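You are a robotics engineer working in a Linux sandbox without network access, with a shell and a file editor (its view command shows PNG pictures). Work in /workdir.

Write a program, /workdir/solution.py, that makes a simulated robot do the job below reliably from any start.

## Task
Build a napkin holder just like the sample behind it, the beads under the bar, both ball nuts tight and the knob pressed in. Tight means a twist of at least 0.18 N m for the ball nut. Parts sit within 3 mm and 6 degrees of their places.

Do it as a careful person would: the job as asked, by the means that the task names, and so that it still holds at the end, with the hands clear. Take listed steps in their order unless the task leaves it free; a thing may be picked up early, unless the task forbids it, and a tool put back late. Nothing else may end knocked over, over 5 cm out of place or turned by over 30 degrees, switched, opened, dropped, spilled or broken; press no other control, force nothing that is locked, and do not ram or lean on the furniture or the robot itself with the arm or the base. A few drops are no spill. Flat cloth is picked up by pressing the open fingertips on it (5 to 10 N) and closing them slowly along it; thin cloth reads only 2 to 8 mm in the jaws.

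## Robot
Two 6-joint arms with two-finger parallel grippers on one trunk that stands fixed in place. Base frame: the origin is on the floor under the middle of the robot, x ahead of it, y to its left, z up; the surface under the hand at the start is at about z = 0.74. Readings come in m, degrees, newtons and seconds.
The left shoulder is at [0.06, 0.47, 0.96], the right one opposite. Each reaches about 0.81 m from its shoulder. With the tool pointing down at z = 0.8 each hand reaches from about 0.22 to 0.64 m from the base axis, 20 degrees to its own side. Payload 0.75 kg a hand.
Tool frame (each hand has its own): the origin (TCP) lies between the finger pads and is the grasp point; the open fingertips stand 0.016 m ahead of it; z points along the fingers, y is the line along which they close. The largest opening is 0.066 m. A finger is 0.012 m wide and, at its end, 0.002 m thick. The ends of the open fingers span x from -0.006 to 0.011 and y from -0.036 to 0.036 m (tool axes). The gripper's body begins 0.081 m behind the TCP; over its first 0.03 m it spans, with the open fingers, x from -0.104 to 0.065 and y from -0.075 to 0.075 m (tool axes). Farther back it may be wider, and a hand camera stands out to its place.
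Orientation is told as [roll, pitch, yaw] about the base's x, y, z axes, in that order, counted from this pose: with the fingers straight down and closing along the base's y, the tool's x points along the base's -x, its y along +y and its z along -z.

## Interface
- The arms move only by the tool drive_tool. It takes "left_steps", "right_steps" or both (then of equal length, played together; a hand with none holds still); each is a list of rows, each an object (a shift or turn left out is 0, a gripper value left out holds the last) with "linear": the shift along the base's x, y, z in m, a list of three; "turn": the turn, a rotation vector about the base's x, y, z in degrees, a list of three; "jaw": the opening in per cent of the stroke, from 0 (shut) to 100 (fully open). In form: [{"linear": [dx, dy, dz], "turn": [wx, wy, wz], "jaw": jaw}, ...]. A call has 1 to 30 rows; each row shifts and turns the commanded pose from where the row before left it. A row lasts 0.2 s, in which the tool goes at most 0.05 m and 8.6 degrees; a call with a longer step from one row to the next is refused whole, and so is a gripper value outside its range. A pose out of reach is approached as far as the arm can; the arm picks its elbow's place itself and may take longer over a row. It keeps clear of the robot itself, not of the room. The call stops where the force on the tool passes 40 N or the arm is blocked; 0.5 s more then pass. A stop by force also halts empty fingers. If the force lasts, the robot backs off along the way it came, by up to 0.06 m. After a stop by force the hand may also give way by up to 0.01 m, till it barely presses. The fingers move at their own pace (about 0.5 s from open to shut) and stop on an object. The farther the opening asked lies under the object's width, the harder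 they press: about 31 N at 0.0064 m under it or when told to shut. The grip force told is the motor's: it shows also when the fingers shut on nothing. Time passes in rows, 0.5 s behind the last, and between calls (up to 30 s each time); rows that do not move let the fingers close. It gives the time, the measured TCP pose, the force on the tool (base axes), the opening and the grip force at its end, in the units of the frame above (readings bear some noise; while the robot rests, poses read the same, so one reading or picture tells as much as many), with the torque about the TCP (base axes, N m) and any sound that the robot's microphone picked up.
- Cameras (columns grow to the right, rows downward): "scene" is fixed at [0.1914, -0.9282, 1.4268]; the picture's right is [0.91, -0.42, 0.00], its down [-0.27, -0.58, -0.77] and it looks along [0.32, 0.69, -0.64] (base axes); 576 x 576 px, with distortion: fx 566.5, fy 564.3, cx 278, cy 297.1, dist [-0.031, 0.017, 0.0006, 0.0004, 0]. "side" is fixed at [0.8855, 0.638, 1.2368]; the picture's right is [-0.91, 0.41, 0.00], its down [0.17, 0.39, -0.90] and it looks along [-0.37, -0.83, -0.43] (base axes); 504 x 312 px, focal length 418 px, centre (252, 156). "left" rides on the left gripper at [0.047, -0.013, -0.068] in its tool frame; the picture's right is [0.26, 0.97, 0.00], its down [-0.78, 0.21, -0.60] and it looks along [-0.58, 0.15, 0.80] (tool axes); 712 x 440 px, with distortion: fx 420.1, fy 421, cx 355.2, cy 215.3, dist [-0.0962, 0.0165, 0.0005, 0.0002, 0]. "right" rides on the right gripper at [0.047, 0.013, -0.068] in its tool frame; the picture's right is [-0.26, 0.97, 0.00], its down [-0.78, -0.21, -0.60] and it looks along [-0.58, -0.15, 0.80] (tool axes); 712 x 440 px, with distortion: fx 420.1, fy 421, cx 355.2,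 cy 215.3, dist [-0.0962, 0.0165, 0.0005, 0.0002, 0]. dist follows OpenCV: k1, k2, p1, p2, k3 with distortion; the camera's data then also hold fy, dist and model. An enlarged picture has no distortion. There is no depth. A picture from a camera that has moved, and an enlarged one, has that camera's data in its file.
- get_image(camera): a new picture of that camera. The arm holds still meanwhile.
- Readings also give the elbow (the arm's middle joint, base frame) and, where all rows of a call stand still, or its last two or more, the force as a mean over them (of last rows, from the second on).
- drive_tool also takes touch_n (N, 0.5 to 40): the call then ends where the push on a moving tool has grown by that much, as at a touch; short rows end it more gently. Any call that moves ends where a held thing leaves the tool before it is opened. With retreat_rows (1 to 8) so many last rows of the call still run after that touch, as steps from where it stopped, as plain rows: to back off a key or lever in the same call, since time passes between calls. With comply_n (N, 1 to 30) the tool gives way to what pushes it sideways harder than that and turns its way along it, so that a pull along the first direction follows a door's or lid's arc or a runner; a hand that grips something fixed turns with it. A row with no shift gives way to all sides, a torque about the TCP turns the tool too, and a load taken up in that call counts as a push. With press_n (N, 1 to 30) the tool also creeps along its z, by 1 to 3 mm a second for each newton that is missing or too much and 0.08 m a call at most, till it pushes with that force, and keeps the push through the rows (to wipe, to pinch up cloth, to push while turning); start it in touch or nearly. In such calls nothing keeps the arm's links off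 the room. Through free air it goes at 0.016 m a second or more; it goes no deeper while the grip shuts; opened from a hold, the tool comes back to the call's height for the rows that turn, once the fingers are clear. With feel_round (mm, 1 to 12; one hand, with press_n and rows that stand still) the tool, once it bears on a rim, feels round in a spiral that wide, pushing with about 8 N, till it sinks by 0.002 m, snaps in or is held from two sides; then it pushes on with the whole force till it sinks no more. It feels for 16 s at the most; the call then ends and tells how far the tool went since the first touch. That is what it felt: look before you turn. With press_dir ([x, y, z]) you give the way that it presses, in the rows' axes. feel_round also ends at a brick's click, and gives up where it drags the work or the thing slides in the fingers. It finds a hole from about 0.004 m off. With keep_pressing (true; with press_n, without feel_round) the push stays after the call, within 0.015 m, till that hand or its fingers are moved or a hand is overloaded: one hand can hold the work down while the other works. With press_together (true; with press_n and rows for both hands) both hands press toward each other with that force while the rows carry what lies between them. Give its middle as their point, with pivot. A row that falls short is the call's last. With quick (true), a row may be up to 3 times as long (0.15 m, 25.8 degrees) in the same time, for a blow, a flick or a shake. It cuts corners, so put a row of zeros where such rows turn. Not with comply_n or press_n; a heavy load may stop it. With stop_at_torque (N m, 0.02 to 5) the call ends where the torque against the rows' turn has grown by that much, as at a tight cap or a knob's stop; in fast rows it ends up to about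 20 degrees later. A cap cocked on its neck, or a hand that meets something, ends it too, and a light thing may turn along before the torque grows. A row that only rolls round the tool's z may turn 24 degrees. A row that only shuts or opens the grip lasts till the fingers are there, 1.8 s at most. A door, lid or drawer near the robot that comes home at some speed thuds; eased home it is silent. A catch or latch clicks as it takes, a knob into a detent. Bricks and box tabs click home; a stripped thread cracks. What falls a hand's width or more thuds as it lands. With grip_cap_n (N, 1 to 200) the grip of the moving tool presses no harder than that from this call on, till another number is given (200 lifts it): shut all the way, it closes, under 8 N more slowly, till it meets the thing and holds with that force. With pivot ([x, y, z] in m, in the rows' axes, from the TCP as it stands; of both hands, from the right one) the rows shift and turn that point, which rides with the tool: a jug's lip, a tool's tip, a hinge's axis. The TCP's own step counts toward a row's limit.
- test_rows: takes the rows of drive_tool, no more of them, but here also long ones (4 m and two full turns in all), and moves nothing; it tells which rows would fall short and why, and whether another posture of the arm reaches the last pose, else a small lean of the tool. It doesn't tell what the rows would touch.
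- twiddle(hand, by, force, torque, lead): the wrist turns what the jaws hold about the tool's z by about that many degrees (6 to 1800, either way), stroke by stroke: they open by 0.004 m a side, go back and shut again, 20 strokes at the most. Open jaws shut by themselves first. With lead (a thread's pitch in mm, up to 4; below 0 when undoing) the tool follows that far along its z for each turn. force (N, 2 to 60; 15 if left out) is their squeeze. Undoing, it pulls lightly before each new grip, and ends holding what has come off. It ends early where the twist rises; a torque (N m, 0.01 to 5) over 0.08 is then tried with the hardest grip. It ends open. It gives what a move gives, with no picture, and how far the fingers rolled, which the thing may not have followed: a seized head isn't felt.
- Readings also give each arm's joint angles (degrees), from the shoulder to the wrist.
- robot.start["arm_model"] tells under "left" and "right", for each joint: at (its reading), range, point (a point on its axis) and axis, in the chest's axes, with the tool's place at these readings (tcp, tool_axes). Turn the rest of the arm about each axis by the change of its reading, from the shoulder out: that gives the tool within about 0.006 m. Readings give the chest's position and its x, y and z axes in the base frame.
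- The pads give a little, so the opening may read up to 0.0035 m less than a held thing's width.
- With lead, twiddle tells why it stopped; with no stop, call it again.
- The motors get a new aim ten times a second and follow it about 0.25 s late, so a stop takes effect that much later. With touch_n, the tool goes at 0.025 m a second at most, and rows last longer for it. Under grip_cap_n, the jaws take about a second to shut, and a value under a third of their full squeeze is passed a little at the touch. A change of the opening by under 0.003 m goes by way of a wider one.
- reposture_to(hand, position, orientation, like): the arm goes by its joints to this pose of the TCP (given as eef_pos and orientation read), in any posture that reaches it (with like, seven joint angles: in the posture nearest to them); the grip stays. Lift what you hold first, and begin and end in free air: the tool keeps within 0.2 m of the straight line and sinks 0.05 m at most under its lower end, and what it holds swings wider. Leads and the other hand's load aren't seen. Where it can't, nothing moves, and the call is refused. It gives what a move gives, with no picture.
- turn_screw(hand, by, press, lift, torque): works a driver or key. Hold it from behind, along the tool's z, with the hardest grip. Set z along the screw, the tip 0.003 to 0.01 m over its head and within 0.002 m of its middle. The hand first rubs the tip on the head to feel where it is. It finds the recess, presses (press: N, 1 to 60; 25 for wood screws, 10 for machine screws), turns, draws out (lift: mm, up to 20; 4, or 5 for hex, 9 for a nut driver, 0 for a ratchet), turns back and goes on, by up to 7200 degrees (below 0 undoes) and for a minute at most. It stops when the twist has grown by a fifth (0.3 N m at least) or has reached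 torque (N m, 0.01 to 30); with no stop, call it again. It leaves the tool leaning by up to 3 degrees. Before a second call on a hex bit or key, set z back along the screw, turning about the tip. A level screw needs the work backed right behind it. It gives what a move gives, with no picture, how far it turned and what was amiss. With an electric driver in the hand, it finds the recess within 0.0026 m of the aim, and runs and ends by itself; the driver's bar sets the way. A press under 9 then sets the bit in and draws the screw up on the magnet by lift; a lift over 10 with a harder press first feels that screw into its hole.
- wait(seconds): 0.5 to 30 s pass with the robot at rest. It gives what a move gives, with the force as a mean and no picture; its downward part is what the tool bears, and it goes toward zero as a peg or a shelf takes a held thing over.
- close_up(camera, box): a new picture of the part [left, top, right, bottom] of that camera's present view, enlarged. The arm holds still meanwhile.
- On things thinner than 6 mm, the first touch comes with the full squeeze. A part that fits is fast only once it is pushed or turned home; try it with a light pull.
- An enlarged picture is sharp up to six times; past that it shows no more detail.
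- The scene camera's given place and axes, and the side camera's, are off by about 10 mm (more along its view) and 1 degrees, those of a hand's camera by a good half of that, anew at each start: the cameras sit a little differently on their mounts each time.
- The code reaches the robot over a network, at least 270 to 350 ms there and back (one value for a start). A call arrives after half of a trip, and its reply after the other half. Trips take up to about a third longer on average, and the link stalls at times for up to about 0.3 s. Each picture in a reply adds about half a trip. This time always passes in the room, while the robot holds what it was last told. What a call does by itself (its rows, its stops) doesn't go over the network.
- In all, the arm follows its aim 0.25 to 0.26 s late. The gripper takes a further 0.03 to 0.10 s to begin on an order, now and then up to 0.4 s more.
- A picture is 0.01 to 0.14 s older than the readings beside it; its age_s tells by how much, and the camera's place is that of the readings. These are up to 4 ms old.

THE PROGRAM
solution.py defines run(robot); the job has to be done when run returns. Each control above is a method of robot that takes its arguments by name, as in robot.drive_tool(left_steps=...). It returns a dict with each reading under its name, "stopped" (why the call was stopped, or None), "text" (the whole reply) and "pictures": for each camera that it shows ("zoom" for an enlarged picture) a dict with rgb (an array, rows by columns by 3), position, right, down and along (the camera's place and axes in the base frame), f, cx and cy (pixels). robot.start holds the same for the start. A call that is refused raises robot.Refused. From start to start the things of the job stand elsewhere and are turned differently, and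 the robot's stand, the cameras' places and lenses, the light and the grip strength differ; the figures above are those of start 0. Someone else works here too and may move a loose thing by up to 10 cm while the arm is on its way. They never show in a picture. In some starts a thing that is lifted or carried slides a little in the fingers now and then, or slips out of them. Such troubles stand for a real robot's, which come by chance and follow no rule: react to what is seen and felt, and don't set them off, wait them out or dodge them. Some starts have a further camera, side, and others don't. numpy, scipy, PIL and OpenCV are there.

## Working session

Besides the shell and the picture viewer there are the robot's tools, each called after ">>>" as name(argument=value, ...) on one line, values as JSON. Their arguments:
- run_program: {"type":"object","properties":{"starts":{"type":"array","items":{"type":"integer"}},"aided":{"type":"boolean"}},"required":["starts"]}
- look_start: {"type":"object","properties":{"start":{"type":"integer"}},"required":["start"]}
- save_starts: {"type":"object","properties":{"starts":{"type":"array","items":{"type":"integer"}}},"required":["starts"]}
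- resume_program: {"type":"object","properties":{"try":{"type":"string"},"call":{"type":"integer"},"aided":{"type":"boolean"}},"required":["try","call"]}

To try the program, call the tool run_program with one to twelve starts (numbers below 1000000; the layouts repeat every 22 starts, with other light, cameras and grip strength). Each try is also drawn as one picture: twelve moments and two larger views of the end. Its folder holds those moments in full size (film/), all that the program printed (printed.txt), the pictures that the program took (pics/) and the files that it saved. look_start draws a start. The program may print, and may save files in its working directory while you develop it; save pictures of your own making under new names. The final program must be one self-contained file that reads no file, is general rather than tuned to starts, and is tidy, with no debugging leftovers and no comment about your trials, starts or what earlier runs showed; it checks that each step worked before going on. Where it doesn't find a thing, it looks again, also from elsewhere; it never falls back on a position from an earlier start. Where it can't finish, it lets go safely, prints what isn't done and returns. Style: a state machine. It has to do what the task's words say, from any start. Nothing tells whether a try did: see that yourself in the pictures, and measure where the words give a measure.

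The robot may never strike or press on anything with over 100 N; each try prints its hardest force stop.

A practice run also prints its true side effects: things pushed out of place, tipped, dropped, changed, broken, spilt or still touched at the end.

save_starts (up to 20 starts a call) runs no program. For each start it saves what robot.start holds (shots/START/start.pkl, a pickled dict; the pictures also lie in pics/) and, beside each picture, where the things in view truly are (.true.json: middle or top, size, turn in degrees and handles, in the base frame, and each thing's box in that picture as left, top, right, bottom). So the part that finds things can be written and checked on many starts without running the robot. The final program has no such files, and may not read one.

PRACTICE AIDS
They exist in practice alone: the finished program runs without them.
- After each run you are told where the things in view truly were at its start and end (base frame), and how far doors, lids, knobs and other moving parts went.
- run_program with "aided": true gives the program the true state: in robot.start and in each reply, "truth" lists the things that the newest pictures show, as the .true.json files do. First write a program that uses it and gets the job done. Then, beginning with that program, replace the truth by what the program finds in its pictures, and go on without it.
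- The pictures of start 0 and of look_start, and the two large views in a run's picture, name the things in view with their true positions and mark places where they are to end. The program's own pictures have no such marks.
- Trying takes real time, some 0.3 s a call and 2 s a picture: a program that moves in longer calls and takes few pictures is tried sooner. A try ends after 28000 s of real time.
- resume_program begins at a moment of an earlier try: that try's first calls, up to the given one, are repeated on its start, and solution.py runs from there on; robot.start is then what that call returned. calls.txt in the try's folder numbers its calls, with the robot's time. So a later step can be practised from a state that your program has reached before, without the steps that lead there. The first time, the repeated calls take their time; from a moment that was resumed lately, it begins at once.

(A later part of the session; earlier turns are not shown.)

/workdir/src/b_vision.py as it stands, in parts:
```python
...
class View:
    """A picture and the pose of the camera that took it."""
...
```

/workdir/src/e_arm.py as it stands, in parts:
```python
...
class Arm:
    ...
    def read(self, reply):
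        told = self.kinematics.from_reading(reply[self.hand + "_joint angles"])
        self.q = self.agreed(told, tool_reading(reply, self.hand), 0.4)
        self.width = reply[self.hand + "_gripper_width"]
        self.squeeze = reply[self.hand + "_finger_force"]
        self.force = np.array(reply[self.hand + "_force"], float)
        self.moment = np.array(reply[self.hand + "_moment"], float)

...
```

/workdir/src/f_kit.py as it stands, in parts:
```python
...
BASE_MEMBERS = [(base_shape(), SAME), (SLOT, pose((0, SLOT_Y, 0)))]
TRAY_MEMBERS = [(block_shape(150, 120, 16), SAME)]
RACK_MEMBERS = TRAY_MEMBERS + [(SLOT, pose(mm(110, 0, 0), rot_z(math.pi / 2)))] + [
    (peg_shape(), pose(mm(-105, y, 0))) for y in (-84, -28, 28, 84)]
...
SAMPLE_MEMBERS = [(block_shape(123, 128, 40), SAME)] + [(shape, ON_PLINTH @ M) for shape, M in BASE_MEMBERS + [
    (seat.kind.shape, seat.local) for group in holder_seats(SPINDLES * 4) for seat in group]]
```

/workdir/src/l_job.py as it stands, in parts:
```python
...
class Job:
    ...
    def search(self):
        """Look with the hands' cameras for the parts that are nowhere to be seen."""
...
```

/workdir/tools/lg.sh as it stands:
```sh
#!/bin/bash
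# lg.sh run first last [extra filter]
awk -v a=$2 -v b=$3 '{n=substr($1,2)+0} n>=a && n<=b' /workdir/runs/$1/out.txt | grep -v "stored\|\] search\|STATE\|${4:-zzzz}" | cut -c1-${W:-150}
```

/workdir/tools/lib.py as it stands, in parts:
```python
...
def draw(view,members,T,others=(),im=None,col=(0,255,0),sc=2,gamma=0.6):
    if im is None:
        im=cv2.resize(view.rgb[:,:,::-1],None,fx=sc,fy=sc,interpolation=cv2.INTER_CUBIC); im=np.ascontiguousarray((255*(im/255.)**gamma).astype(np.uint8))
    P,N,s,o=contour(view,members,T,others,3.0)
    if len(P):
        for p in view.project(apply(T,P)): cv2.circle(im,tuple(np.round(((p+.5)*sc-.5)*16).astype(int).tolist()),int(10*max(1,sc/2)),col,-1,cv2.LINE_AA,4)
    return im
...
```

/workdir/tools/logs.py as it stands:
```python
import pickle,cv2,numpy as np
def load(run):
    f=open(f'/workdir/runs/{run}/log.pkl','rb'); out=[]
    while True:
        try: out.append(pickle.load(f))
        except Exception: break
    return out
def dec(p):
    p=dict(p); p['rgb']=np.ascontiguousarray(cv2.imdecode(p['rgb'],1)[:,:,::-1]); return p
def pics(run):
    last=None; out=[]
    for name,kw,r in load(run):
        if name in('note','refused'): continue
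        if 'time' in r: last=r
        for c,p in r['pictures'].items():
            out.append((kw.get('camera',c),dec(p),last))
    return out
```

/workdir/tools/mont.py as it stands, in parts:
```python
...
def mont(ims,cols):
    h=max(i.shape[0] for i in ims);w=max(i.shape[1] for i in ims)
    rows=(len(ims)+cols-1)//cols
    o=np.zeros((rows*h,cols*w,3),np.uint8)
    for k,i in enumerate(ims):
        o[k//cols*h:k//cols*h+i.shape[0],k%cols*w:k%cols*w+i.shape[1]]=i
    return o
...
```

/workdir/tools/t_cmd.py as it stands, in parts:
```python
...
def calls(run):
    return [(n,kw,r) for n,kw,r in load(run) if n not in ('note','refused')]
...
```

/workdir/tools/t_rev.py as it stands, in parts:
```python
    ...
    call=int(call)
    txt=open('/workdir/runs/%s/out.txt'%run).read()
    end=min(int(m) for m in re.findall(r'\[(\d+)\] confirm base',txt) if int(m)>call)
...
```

View /workdir/view/out.png

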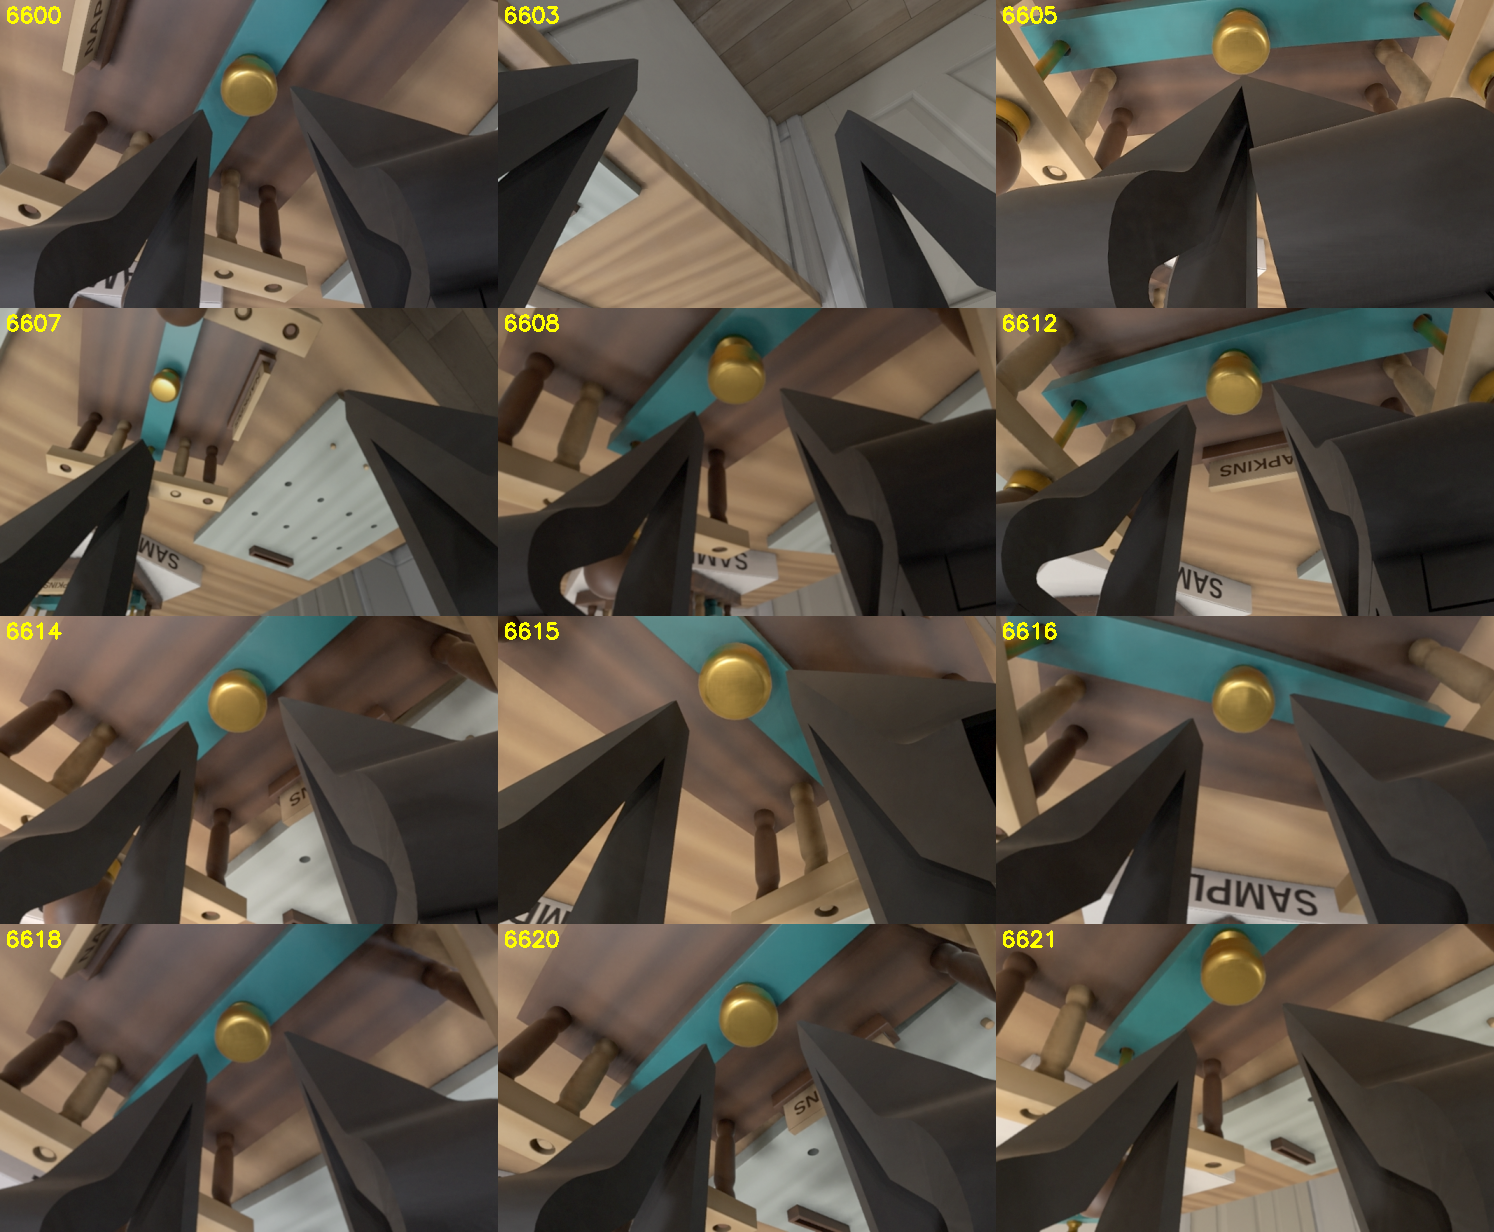

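```bash
cd /workdir/tools; cat > /tmp/k.py <<'EOF'
from logs import *
import glob,re
for r in sorted(glob.glob('/workdir/runs/02[89]_*')+glob.glob('/workdir/runs/030_*')):
    run=r.split('/')[-1]
    txt=open(r+'/out.txt').read()
    m=re.search(r'\[(\d+)\] MOVE knob',txt)
    if not m: continue
    L=[l for l in txt[m.start():].split('\n') if re.search(r'\] (in |before|push|CHECK|sink|  !)',l)]
    print(run, ' | '.join(re.sub(r'\s+',' ',re.sub(r'^\[\d+\] ','',l))[:60] for l in L[-9:] if 'sink' not in l).replace("! right None {'heard': 'snap'}",'SNAP')[:330])
L=load('030_start6605'); n=0
for name,kw,r in L:
    if name in('note','refused','start'): continue
    n+=1
    if n>1030 and ('heard' in r['text'] or 'snap' in r['text']): print(n,name,r['text'][-200:])
EOF
PYTHONPATH=.:$PYTHONPATH python3 /tmp/k.py
```

```text
028_start2203 in [-1.09 -0.02 0.43 0.15 -0.13 0.16] [ 0.9 -0.4 1.4] | before [ 424.05 -161.95 812.1 ] |  SNAP [ 5.4 3. 16.2] w 20.4 | push [ 424.18 -162.64 809.43] [ 5.4 3. 16.2] | CHECK knob -0.6
028_start2205 in [-0.23 -0.63 0.45 0.12 -0.22 0.28] [ 0.3 -1.3 2.5] | before [ 459.85 -111.52 811.33] |  SNAP [ 4.1 2.4 19. ] w 20.5 | push [ 459.84 -111.87 809.98] [ 4.1 2.4 19. ] | CHECK knob -0.7
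028_start2207 in [-0.21 0.12 0.59 0.33 -0.18 -0.01] [0.3 0.6 2.8] | before [ 394.52 -133.55 813.06] |  SNAP [ 0.7 -0.6 20.4] w 20.2 | push [ 394.76 -133.81 811.59] [ 0.7 -0.6 20.4] | CHECK knob -0.0
028_start2214 in [ 0.16 -0.02 0.38 0.06 -0.05 0.06] [1.8 1.8 3.1] | before [ 424.01 -112.71 812.57] |  SNAP [ 0.8 0.5 22. ] w 19.8 | push [ 424.01 -113.22 811.92] [ 0.8 0.5 22. ] | CHECK knob 1.4
028_start2215 in [-1.32 -0.46 0.47 0.01 0.23 0.19] [0.6 0.4 1.5] | before [370.82 -97.7 811.51] |  SNAP [ 3.2 2.8 17.8] w 20.4 | push [371.15 -97.82 809.99] [ 3.2 2.8 17.8] | CHECK knob -1.2
028_start2219 in [-1.26 0.59 0.64 -0.24 0.11 -0.19] [-0.2 -1.4 3.8] | before [ 474.76 -201.21 812.69] |  SNAP [ 4. 2.9 20. ] w 20.2 | push [ 474.8 -201.26 811.3 ] [ 4. 2.9 20. ] | CHECK knob -1.0
029_start4401 in [-1.54 -1.01 0.24 -0.29 0.03 0. ] [ 0. -1.2 3.1] | before [ 364. -147.11 813.28] |  SNAP [ 4.1 5.6 18.7] w 20.6 | push [ 364.2 -146.46 812.09] [ 4.1 5.6 18.7] | CHECK knob -0.5
029_start4402 in [-1.4 -0.47 0.67 0.09 0.42 -0.44] [-0.4 -0.6 3.7] | before [ 436.04 -148.46 812.43] |  SNAP [ 4.6 3.4 20.2] w 20.0 | push [ 435.97 -148.5 810.56] [ 4.6 3.4 20.2] | CHECK knob -1.0
029_start4404 in [-1.36 0.67 0.6 0.06 0.1 0.01] [0.6 0. 1.5] | before [ 401.45 -206.15 812. ] |  SNAP [ 3. 1.8 20.1] w 20.1 | push [ 401.66 -205.98 810.98] [ 3. 1.8 20.1] | CHECK knob -1.1
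029_start4406 in [-0.47 -0.39 0.69 0.07 -0.05 -0.04] [0.9 0.9 3.4] | before [298.88 -66.19 812.17] |  SNAP [ 1.6 2.4 20.3] w 20.2 | push [299.14 -66.27 810.23] [ 1.6 2.4 20.3] | CHECK knob -0.4
029_start4409  SNAP [-2.2 -2.1 3.6] w 20.3 | in [-1.98 -0.5 0.08 -0.16 0.12 -0.2 ] [ 0.1 -1.6 4.2] | before [446.1 -99.06 812.34] | push [446.42 -99.11 812.34] [ 0.3 -0.5 20.7] | CHECK knob -0.2 | push [444.87 -99.13 823.35] [ 2.2 1.3 26.2] | CHECK knob 1.5 | push [ 444.96 -100.62 823.46] [ 3.4 2.3 24.5] | CHECK knob 1.5
029_start4410 in [ 0.05 0.56 0.63 -0.02 -0.17 0.09] [1.3 0.1 4.5] | before [ 397.63 -228.05 812.61] |  SNAP [ 3.9 0.8 18.6] w 20.4 | push [ 397.31 -228.28 811.59] [ 3.9 0.8 18.6] | CHECK knob 0.4
029_start4411  SNAP [ 0.7 -0.3 1.9] w 20.3 | in [ 0.33 0.27 -0.04 0.29 -0.01 -0.6 ] [ 0.7 -0.3 1.9] | before [ 408.22 -128.29 811.26] | push [ 407.78 -128.21 811. ] [ 3.3 3.4 21.2] | CHECK knob 0.9 | push [ 404.62 -131.39 823.5 ] [ 3.9 2.7 24.5] | CHECK knob 1.3 | push [ 404.93 -130.04 823.2 ] [ 4.4 2.8 23.2] | CHECK knob 0.6
029_start4413 in [-0.16 0.82 0.26 0.28 -0.18 -0.13] [0.9 0. 3.3] | before [ 415.07 -109.31 811.25] | push [ 414.52 -109.96 806.88] [ 1.7 2.2 16.9] | CHECK knob 0.9 | push [ 414.93 -111.39 824.15] [-0.5 0.8 24.8] | CHECK knob 1.7 | CHECK knob 2.2 | push [ 412.83 -110.16 824.18] [ 4.8 3.6 24.3] | CHECK knob 0.9
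029_start4417 in [-1.25 -0.88 0.67 0.38 -0.2 -0.04] [0.9 0.2 2.8] | before [ 410.59 -106.54 813.24] |  SNAP [ 5.3 3.8 18.2] w 20.4 | push [ 410.77 -106.19 811.8 ] [ 5.3 3.8 18.2] | CHECK knob -1.2
030_start6600 in [-0.66 -0.24 0.75 0.01 0.23 -0.16] [-0.9 -1. 4.3] | before [ 446.11 -194.87 812.6 ] |  SNAP [ 2.9 1.2 20.2] w 20.3 | push [ 446.28 -195.08 811.51] [ 2.9 1.2 20.2] | CHECK knob 1.0
030_start6605 in [ 0.04 -0.24 0.24 -0.06 0.09 -0.03] [-1. -1. 0.5] | before [ 454.63 -109.6 812.06] | push [ 453.42 -110.28 810.14] [ 0.2 0. 17.6] | CHECK knob -0.9 | push [ 453.18 -110.25 823.63] [ 0.9 0.5 27.2] | CHECK knob 1.2 | push [ 452.11 -110.28 823.23] [ 3.3 2.4 24.3] | CHECK knob 1.3
030_start6607  SNAP [ 0.4 -0.2 4.2] w 20.1 | in [-1.01 0.6 0.46 0.11 -0.16 0.04] [ 0.4 -0.2 4.2] | before [ 371.64 -143.28 811.9 ] | push [ 372.25 -143.17 811.56] [-0.4 -1.4 23.4] | CHECK knob 0.2 | CHECK name plate 0.1
030_start6608 in [-1.02 -0.12 0.47 -0.31 0.54 0.12] [1.4 0.4 2.3] | before [446.41 -39.67 814.59] |  SNAP [ 2.7 0.2 18.8] w 20.2 | push [446.47 -40.8 813.52] [ 2.7 0.2 18.8] | CHECK knob -0.9
030_start6612 in [-0.76 -0.42 0.78 -0.07 -0.06 -0.1 ] [-0.1 -0.7 2. ] | before [ 465.7 -103.78 813.4 ] |  SNAP [ 5.7 3.9 20.3] w 20.5 | push [ 465.55 -103.49 812.1 ] [ 5.7 3.9 20.3] | CHECK knob 0.5
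030_start6614  SNAP [ 0.7 -0.8 4.3] w 20.6 | in [-1.02 0.58 -0.07 -0.19 0.06 -0.07] [ 0.7 -0.8 4.3] | before [355.51 -40.18 811.42] | push [355.46 -40.76 810.55] [ 2.7 1.9 20.3] | CHECK knob -0.8
030_start6615 in [-0.83 -0.28 0.73 0.47 -0.01 -0.06] [0.6 0.6 1.4] | before [ 319.54 -122.27 810.16] |  SNAP [ 2.6 2.6 18.5] w 20.5 | push [ 319.63 -122.65 808.47] [ 2.6 2.6 18.5] | CHECK knob -1.3
030_start6616 in [-0.26 0.83 0.23 0.14 0.22 -0.02] [1.8 0.1 1.9] | before [ 461.88 -161.13 811.9 ] |  SNAP [ 1.7 1.3 18.3] w 20.3 | push [ 461.18 -162.29 810.72] [ 1.7 1.3 18.3] | CHECK knob -0.4
030_start6618 in [ 0.97 0.36 -0.54 0.25 -0.43 -0.24] [ 2.2 -0.4 2.6] | before [376.11 -97.6 812.57] |  SNAP [ 4.4 3.3 22.7] w 20.6 | push [375.53 -98.25 810.98] [ 4.4 3.3 22.7] | CHECK knob -0.7
030_start6620 in [-1.61 0.37 -0.04 -0.07 -0.27 -0.01] [ 0. -1.4 2.5] | before [377.24 -99.6 812.46] |  SNAP [ 1.1 -0.1 18.7] w 20.0 | push [377.85 -99.94 811.26] [ 1.1 -0.1 18.7] | CHECK knob -0.7
030_start6621 in [-0.35 0.07 0.37 -0.16 -0.07 -0.06] [0.5 0.4 1.8] | before [ 402.87 -130.47 814.72] |  SNAP [ 6.9 5.5 17.1] w 20.1 | push [ 402.8 -130.53 813.02] [ 6.9 5.5 17.1] | CHECK knob -1.4
```

```bash
cd /workdir/tools; cat > /tmp/k2.py <<'EOF'
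from logs import *
import sys,collections,glob
L=load('030_start6605'); n=0
for name,kw,r in L:
    if name in('note','refused','start'): continue
    n+=1
    if 1032<=n<=1037: print(n,name,len(kw.get('right_steps',[])),r.get('right_eef_pos'),r.get('right_force'),r.get('right_gripper_width'),[k for k in r if not k.startswith(('left','right','chest'))])
for run in sorted(glob.glob('/workdir/runs/030_*')):
    c=collections.Counter(); 
    for name,kw,r in load(run.split('/')[-1]):
        if name in('note','refused','start'): continue
        for l in r['text'].split('\n'):
            if 'heard' in l: c[name+':'+l]+=1
    print(run[-4:],dict(c))
EOF
PYTHONPATH=.:$PYTHONPATH python3 /tmp/k2.py
```

```text
1032 drive_tool 8 [0.4558, -0.1167, 0.8272] [0.2, 0.4, 0.8] 0.0202 ['stopped', 'text', 'time', 'pictures']
1033 drive_tool 5 [0.4552, -0.1171, 0.8177] [-0.2, -0.5, 0.7] 0.0202 ['stopped', 'text', 'time', 'pictures']
1034 drive_tool 3 [0.4553, -0.1168, 0.8135] [-1.0, -1.0, 0.5] 0.0202 ['stopped', 'text', 'time', 'pictures']
1035 drive_tool 6 [0.4545, -0.1177, 0.8117] [0.2, 0.0, 17.6] 0.0202 ['stopped', 'text', 'time', 'pictures']
1036 drive_tool 1 [0.4544, -0.1178, 0.8119] [1.5, 1.6, 2.8] 0.0202 ['stopped', 'text', 'time', 'pictures']
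1037 drive_tool 1 [0.455, -0.1182, 0.8119] [2.8, 1.2, -0.4] 0.0303 ['stopped', 'text', 'time', 'pictures']
6600 {'drive_tool:heard: snap': 1}
6603 {'drive_tool:heard: thud': 2}
6605 {}
6607 {'drive_tool:heard: snap': 1}
6608 {'drive_tool:heard: snap': 1}
6612 {'drive_tool:heard: snap': 1}
6614 {'drive_tool:heard: snap': 1}
6615 {'drive_tool:heard: snap': 1}
6616 {'drive_tool:heard: snap': 1}
6618 {'drive_tool:heard: snap': 1}
6620 {'drive_tool:heard: snap': 1}
6621 {'drive_tool:heard: snap': 1}
```

```bash
cd /workdir; grep -E "TROUBLE|MOVE|PULLS|LOOSEN|DRAG|NO ROUTE" runs/030_start6615/out.txt | cut -c1-120
```

```text
[39] PULLS [0, 0, 0] [-20.96 -37.01   0.     0.     0.     4.09]
[50] LOOSEN collar [0.31 0.26 0.75] [0. 1. 0.] None
[50] DRAG left 0.0/4.0 [-27.   0.   0.]
[52] MOVE bead left 0.8/1.4 True [0.36 0.22 0.76] [ 0.39 -0.02  0.77]
[90] MOVE bead left 0.6/5.2 False [0.36 0.28 0.76] [ 0.33 -0.01  0.77]
[106] MOVE bead right 0.0/0.5 True [ 0.33 -0.02  0.77] [ 0.35 -0.18  0.77]
[144] MOVE bar right 0.1/0.1 True [ 0.51 -0.36  0.76] [ 0.38 -0.1   0.78]
[146] MOVE bar right 1.6/1.6 True [ 0.53 -0.36  0.77] [ 0.38 -0.1   0.78]
[162] TROUBLE the base is not where it was
[164] MOVE bar right 0.0/4.0 False [ 0.29 -0.16  1.02] [ 0.41 -0.45  0.76]
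[172] MOVE bar right 0.0/0.0 True [ 0.41 -0.45  0.76] [ 0.37 -0.1   0.78]
[216] MOVE dark spindle left 1.9/2.5 True [0.5  0.1  0.79] [ 0.3  -0.16  0.79]
[290] MOVE pale spindle right 1.9/3.1 True [0.43 0.1  0.79] [ 0.32 -0.17  0.79]
[387] TROUBLE the pale spindle does not go in
[389] MOVE pale spindle right 0.0/5.2 False [ 0.29 -0.17  1.02] [ 0.36 -0.03  0.79]
[423] MOVE dark spindle left 0.0/4.3 False [0.42 0.22 0.79] [ 0.33 -0.02  0.79]
[437] TROUBLE the base is not where it was
[439] MOVE dark spindle left 0.0/4.3 False [ 0.28 -0.01  1.  ] [ 0.33 -0.02  0.79]
[455] MOVE pale spindle left 2.8/6.0 True [0.49 0.21 0.79] [ 0.32 -0.18  0.79]
[521] MOVE dark spindle left 0.2/5.8 False [0.49 0.27 0.79] [ 0.41 -0.04  0.79]
[543] MOVE dark spindle right 0.2/0.4 True [ 0.41 -0.04  0.79] [ 0.4  -0.2   0.79]
[647] TROUBLE the dark spindle does not go in
[649] MOVE dark spindle right 0.0/4.6 False [ 0.28 -0.18  1.02] [ 0.45 -0.06  0.79]
[677] MOVE dark spindle left 0.2/5.7 False [0.43 0.16 0.79] [ 0.42 -0.04  0.79]
[703] MOVE dark spindle right 0.2/0.5 True [ 0.41 -0.05  0.79] [ 0.39 -0.21  0.79]
[819] TROUBLE the dark spindle does not go in
[821] MOVE dark spindle right 0.0/4.7 False [ 0.27 -0.18  1.02] [ 0.39 -0.05  0.79]
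[835] MOVE dark spindle right 0.1/0.3 True [ 0.39 -0.05  0.79] [ 0.37 -0.21  0.79]
[961] TROUBLE the base is not where it was
[1001] MOVE pale spindle left 0.2/5.7 False [0.5  0.16 0.79] [ 0.39 -0.05  0.79]
[1047] MOVE pale spindle left 0.0/8.1 False [0.42 0.27 0.79] [0.42 0.11 0.79]
[1072] MOVE pale spindle right 3.3/4.0 True [0.42 0.11 0.79] [ 0.34 -0.2   0.79]
[1158] TROUBLE the pale spindle does not go in
[1160] MOVE pale spindle right 0.0/8.7 False [ 0.24 -0.2   1.01] [0.41 0.11 0.79]
[1293] TROUBLE the pale spindle does not go in
[1295] MOVE pale spindle right 0.0/8.4 False [0.32 0.04 0.94] [0.41 0.11 0.79]
[1307] MOVE pale spindle right 2.1/3.3 True [0.41 0.11 0.79] [ 0.35 -0.2   0.79]
[1435] MOVE name plate left 0.7/1.3 True [0.55 0.2  0.77] [ 0.27 -0.1   0.78]
[1463] MOVE rail right 0.1/0.1 True [ 0.45 -0.27  0.76] [ 0.36 -0.04  0.83]
[1507] MOVE rail right 0.2/0.3 True [ 0.54 -0.37  0.76] [ 0.32 -0.19  0.83]
[1509] TROUBLE a rail is not where it was
[1526] MOVE rail right 0.2/0.3 True [ 0.57 -0.36  0.76] [ 0.31 -0.19  0.83]
[1577] MOVE collar left 0.1/0.8 True [0.43 0.35 0.74] [ 0.36 -0.04  0.84]
[1601] MOVE collar left 18.7/27.8 False [0.3  0.25 0.75] [0.3  0.05 0.75]
[1622] MOVE collar right 1.5/2.1 True [0.3  0.05 0.74] [ 0.31 -0.19  0.84]
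[1632] TROUBLE the fingers did not get down beside the collar
[1648] MOVE collar right 1.9/2.5 True [0.3  0.05 0.74] [ 0.31 -0.19  0.84]
[1681] MOVE ball nut right 0.0/0.1 True [ 0.29 -0.26  0.77] [ 0.36 -0.04  0.85]
[1730] TROUBLE the fingers do not come to stand about the ball nut
[1812] MOVE ball nut right 1.2/1.2 True [ 0.3  -0.41  0.77] [ 0.31 -0.2   0.85]
[1814] TROUBLE a ball nut is not where it was
[1829] MOVE ball nut right 0.9/0.9 True [ 0.31 -0.42  0.77] [ 0.31 -0.2   0.85]
[1911] MOVE knob right 0.2/0.2 True [ 0.3  -0.34  0.76] [ 0.32 -0.13  0.78]
```

```bash
cd /workdir; W=150 tools/lg.sh 030_start6615 0 50 | head -50; W=150 tools/lg.sh 030_start6615 146 165;  W=150 tools/lg.sh 030_start6615 543 648 "\] go \|hold" | head -70
```

```text
[0] mount left 0.912 326
[0] go left [0.26 0.57 1.05] room 197 1 1
[1] mount right 0.967 318
[1] go right [ 0.26 -0.57  1.05] room 197 1 1
[3] go right [ 0.37 -0.35  1.02] room 198 1 1
[5] look right tray 0.88/152/6
[5] go right [ 0.31 -0.13  1.05] room 213 1 1
[7] look right base 0.92/514/17 rack 0.78/290/9
[7] go right [ 0.43 -0.14  1.  ] room 134 1 1
[9] look right loosened base 0.92/478/8 rack 0.94/143/26
[9] go right [ 0.29 -0.02  0.98] room 124 1 1
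[11] look right shifted base 0.94/607/14 tray 0.86/108/6
[11] go right [ 0.26 -0.57  1.05] room 139 1 1
[12] go left [0.39 0.22 1.01] room 197 1 1
[14] look left base 0.94/56/2 rack 0.75/283/4
[14] go left [0.29 0.04 1.03] room 185 1 1
[16] look left base 0.93/559/10 rack 0.73/142/4 tray 0.86/141/11
[16] go left [0.4  0.05 0.97] room 135 1 1
[18] look left base 0.96/503/1 tray 0.87/233/2
[18] go left [ 0.28 -0.03  0.97] room 107 1 1
[20] look left base 0.94/611/3 tray 0.87/101/2
[20] CASTS ('scene', 2, array([0.04, 0.05])) ('left', 3, array([0.04, 0.05])) ('right', 3, array([0.03, 0.07]))
[20] go left [0.26 0.57 1.05] room 141 1 1
[23] sample 0.84/1764 0.975 [0.89 2.84 2.44 0.56 1.01 2.79 2.68 1.53]
[23] PATTERN [0 1 1 0 0 1 1 0] [-0.81  1.14  0.74 -1.14 -0.69  1.09  0.98 -0.17]
[39] confirm base 0.93/349 [ 0.62  0.25 -3.19 -0.05  0.31 -0.2 ]
[39] confirm rack 0.88/330 [ 0.41  0.29 -3.74  0.15  0.15 -0.24]
[39] confirm tray 0.94/252 [ 3.61  0.26  5.1   2.04  0.75 -0.34]
[39] PULLS [0, 0, 0] [-20.96 -37.01   0.     0.     0.     4.09]
[39] go left [0.41 0.01 0.81] room 29 1 1
[41] look left base 0.98/170/1
[43]   settle 1 [-0.43 -0.81  0.35] [-0.07 -0.27  0.01]
[44] down [ 0.25  1.19 -0.02  0.05  0.29 -0.03] [ 0.4 -1.   1.7]
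[47] go left [ 0.3  -0.02  0.96] room 37 5 1
[50] look left base 0.92/520/3 tray 0.95/112/1
[50] base [-1.5   3.35  0.    0.    0.   -2.36]
[50] LOOSEN collar [0.31 0.26 0.75] [0. 1. 0.] None
[50] DRAG left 0.0/4.0 [-27.   0.   0.]
[50] go left [0.31 0.25 0.81] room 25 1 1
[146] look right
[146] refind bar 0.13 0.45/177 [-3.23  4.14  0.35  4.63 -0.24  1.4 ]
[146]   other 0.74 0.78 0.89/254 [18.99 -0.06  7.77 -0.83  0.12  0.51]
[146] MOVE bar right 1.6/1.6 True [ 0.53 -0.36  0.77] [ 0.38 -0.1   0.78]
[146] go right [ 0.52 -0.38  0.82] room 18 1 1
[148] look right
[148] refind bar 0.94 0.96/189 [ 0.22  2.7  -0.49 -0.62  0.41 -0.12]
[148]   other 0.84 0.84 0.94/188 [-0.02  0.51  0.56 -0.07 -0.04 -0.05]
[150]   settle 1 [-0.23 -0.61 -0.49] [-0.05  0.27  0.04]
[152] down [ 1.21  1.05 -0.71  0.13 -0.45 -0.05] [ 0.9 -0.5  0.4]
[153] grip 23.0 27.1 [ 0.98  0.87 -0.94  0.04 -0.42  0.02] [ 0.6 -0.9  4. ]
[154] lift [ 2.17  1.67 20.96 -0.01 -0.48  0.05] [-0.1 -1.1 -4.1]
[154] go right [ 0.38 -0.09  0.88] room 15 2 1
[156] look right base 0.27/76/-1
[156] hold bar [(0.92, 145)] [-0.3   0.6   1.24 -0.13 -0.38 -0.01]
[156] go right [ 0.38 -0.11  0.92] room 21 1 1
[158] look right base 0.45/99/-1 rack 0.63/105/8
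[158] go right [ 0.37 -0.13  0.92] room 49 1 1
[160] look right base 0.41/98/-1 rack 0.70/99/11
[160] go right [ 0.37 -0.11  0.95] room 52 1 1
[162] look right base 0.50/86/-1 rack 0.70/120/11
[162] TROUBLE the base is not where it was
[162] go right [ 0.3  -0.15  1.03] room 83 1 1
[164] look right shifted base 0.90/108/1
[164] MOVE bar right 0.0/4.0 False [ 0.29 -0.16  1.02] [ 0.41 -0.45  0.76]
[164] go right [ 0.41 -0.45  0.78] room 20 1 1
[543] MOVE dark spindle right 0.2/0.4 True [ 0.41 -0.04  0.79] [ 0.4  -0.2   0.79]
[546] look right shifted base 0.81/128/1
[546] refind dark spindle 0.79 0.80/69 [ 0.49 -0.15 -0.03 -0.37 -0.18  0.  ]
[547]   settle 0 [0.22 0.89 1.49] [ 0.3  -0.21  0.25]
[549]   settle 1 [0.54 0.04 1.7 ] [ 0.09 -0.12 -0.15]
[550] down [-0.75 -0.76  0.49 -0.02  0.06  0.21] [1.9 1.4 1.3]
[551] grip 11.5 27.2 [-1.   -1.05  0.29 -0.1   0.14  0.2 ] [-3.4 -3.7  2. ]
[552] lift [-2.26 -1.17 20.36 -0.63  0.42  0.02] [ 0.8  0.6 -0.8]
[554] look right
[556] look right base 0.93/214/17
[559] look right
[562]   settle 3 [-0.62  0.16 -0.42] [-0.08 -0.   -0.2 ]
[563] sink [2.8  1.02 1.81] [-1.  -1.7  9.7] 0.0
[566] look right
[568]   settle 2 [ 0.13 -0.19 -0.12] [-0.25  0.07  0.04]
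[569] sink [1.34 0.83 1.75] [-0.2 -1.4  9.3] 0.0
[572] look right
[574] look right base 0.93/204/1
[576]   settle 1 [-0.37 -0.2   1.51] [ 0.14  0.13 -0.22]
[577] sink [1.32 0.88 1.67] [-1.2 -3.3 10.4] 0.0
[580] look right
[581]   settle 1 [-0.42 -0.06 -0.43] [-0.15 -0.24 -0.07]
[582] sink [0.74 1.96 1.75] [-1.  -1.9  9.9] 0.0
[585] look right
[586]   settle 1 [-0.21  0.04 -0.46] [ 0.09 -0.13  0.04]
[587] sink [2.33 0.2  1.89] [ 0.  -3.1 11.2] 0.0
[590] look right
[592] look right base 0.95/215/4
[596]   settle 3 [0.39 0.27 0.22] [ 0.09  0.06 -0.01]
[597] sink [1.46 0.52 1.86] [-1.6 -1.5  6.5] 0.0
[600] look right
[601]   settle 1 [ 0.39 -0.16  0.4 ] [ 0.15 -0.11 -0.15]
[602] sink [0.54 2.6  1.85] [2.6 0.5 8.1] 0.0
[605] look right
[607]   settle 2 [0.4 0.1 0.3] [ 0.17  0.22 -0.17]
[608] sink [ 2.14 -0.41  0.53] [-0.7 -3.   8.5] 0.0
[611] look right
[613] look right base 0.83/196/22
[616]   settle 2 [-0.08 -0.11 -0.08] [-0.15 -0.19 -0.11]
[617] sink [1.72 2.68 1.38] [-0.3 -1.4  8.9] 0.0
[620] look right
[625]   settle 5 [0.67 0.35 1.72] [-0.02 -0.15 -0.17]
[626] sink [ 0.72 -1.96  1.7 ] [-0.9 -2.2  8.4] 0.0
[629] look right
[630]   settle 1 [-0.39  0.39 -0.23] [ 0.12 -0.   -0.03]
[631] sink [3.12 1.24 2.14] [-1.7 -2.1  9.3] 0.0
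[634] look right
[636] look right shifted base 0.76/221/6
[645]   settle 7 [ 0.19 -0.81 -0.52] [-0.24  0.28 -0.15]
[646] sink [0.86 2.32 2.1 ] [-5.5 -5.8 15. ] 0.0
[647] TROUBLE the dark spindle does not go in
```

```bash
cd /workdir/tools; ls; cat t_top.py; sed -n 56,72p ../src/dev_log.py; grep -l "note" *.py
```

```text
build.sh
e1.py
e2.py
e3.py
e4.py
ed.py
lg.sh
lib.py
logs.py
m.py
m2.py
mont.py
t_all.py
t_base.py
t_bead.py
t_c.py
t_cache.py
t_cal.py
t_cal2.py
t_calls.py
t_cmd.py
t_col.py
t_depth.py
t_dr.py
t_drag.py
t_ekf.py
t_end.py
t_f.py
t_f3.py
t_fing.py
t_fing0.py
t_fing2.py
t_fix.py
t_fric.py
t_fric2.py
t_g.py
t_geo.py
t_j.py
t_k.py
t_kin.py
t_knob.py
t_knob2.py
t_mask.py
t_mock.py
t_n.py
t_nr.py
t_o.py
t_parts.py
t_piv.py
t_pl.py
t_plan.py
t_pnp.py
t_prof.py
t_q.py
t_replay.py
t_rev.py
t_rods.py
t_roll.py
t_self.py
t_self2.py
t_sm.py
t_sp.py
t_sp2.py
t_st.py
t_stock.py
t_top.py
t_v.py
t_v2.py
t_z.py
truth.py
# t_top.py run:call ... : overhead mosaic of the last scene views at or before that call
from lib import *
ims=[]
for arg in sys.argv[1:]:
    run,call=arg.split(':'); n=0; scene=[]
    for name,kw,r in load(run):
        if name in('note','refused','start'): continue
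        n+=1
        if n>int(call): break
        if r.get('pictures') and kw['camera']=='scene':
            if name=='get_image': scene=[]
            scene.append(View(dec(list(r['pictures'].values())[0])))
    f=overhead(scene,vec(.2,-.7,TABLE_Z),vec(.85,.45,TRAY_Z),0.0013)
    im=(255*(f.rgb[:,:,::-1]/255.)**.7).astype(np.uint8); ims.append(im)
ims=[i if i.shape[0]<i.shape[1] else np.rot90(i) for i in ims]
cv2.imwrite('/workdir/view/out.png',np.vstack(ims))
def log(*a):
    r = _LOG["robot"]
    a = [round(x, 3) if isinstance(x, (float, np.floating)) else x for x in a]
    print("[%d]" % (r.count if r else 0), *a, file=_LOG["file"], flush=True)


def note_view(eyes, arm, view):
    if _LOG["robot"]:
        _LOG["robot"].note("view", (arm.hand, view.T, arm.T, arm.width, [(f.name, f.T) for f in eyes.world.fixtures],
                                    [(p.kind.name, p.T) for p in eyes.world.parts if p.local is not None]))


def note_part(part):
    if _LOG["robot"] and part.local is not None:
        _LOG["robot"].note("part", (part.kind.name, part.T))


logs.py
t_base.py
t_bead.py
t_calls.py
t_cmd.py
t_depth.py
t_f.py
t_fric.py
t_fric2.py
t_j.py
t_k.py
t_knob.py
t_knob2.py
t_mock.py
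t_n.py
t_o.py
t_piv.py
t_prof.py
t_q.py
t_sm.py
t_sp2.py
t_st.py
t_top.py
t_v.py
t_z.py
```

```bash
cd /workdir/tools; cat t_v.py | head -40; python3 t_v.py 030_start6615 5 7 9 11 14 16 156 160 2>&1 | tail -3
```

```text
from lib import *
import sys
# t_v.py run out cols scale tags...   draws looks with these tags
def looks(run):
    out=[]; last=None; held={}
    for name,kw,r in load(run):
        if name=='get_image': last=r['pictures'][kw['camera']]
        if name=='note' and kw=='view': out.append([last,*r,None])
        if name=='note' and kw=='held': out[-1][-1]=r[1]
    return out
if __name__=='__main__':
    run,o,cols,sc=sys.argv[1:5]; sc=float(sc); ims=[]; Ls=looks(run)
    for i,(p,h,Tc,Tt,w,tag,B,Rk,held) in enumerate(Ls):
        if tag in sys.argv[5:] or str(i) in sys.argv[5:]:
            v=View(dec(p)); v.T=Tc
            im=draw(v,[(base_shape(),np.eye(4))],B,sc=sc,gamma=.7)
            if held is not None and os.environ.get('K'): im=draw(v,[(globals()[os.environ['K']+'_shape'](),np.eye(4))],Tt@held,im=im,col=(255,0,255),sc=sc)
            cv2.putText(im,f'{i} {tag}',(3,16),0,.6,(0,255,255),1); ims.append(im)
    cv2.imwrite(f'/workdir/view/{o}.png',mont(ims,int(cols)))
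    for i,(p,h,Tc,Tt,w,tag,B,Rk,held) in enumerate(Ls):
          ^^^^^^^^^^^^^^^^^^^^^^^^^^^
ValueError: not enough values to unpack (expected 9, got 8)
```

```bash
cd /workdir/tools; cat > t_lk.py <<'EOF'
# t_lk.py run calls... : hand pictures with the believed fixtures drawn
from lib import *
run=sys.argv[1]; calls=[int(a) for a in sys.argv[2:]]; n=0; ims=[]
MEM=dict(base=BASE_MEMBERS,rack=RACK_MEMBERS,tray=TRAY_MEMBERS,sample=SAMPLE_MEMBERS[:1])
for name,kw,r in load(run):
    if name=='note' and kw=='view' and n in calls and cur is not None:
        cur.T=r[1]; im=None
        for nm,T in r[4]: im=draw(cur,MEM[nm],T,im=im,sc=1,gamma=.7)
        cv2.putText(im,str(n),(3,16),0,.6,(0,255,255),2); ims.append(im); cur=None
    if name in('note','refused','start'): continue
    n+=1
    if n in calls: cur=View(dec(list(r['pictures'].values())[0]))
cv2.imwrite('/workdir/view/out.png',mont(ims,2))
EOF
python3 t_lk.py 030_start6615 5 7 9 11 14 16 156 160
```

```text
(no output)
```

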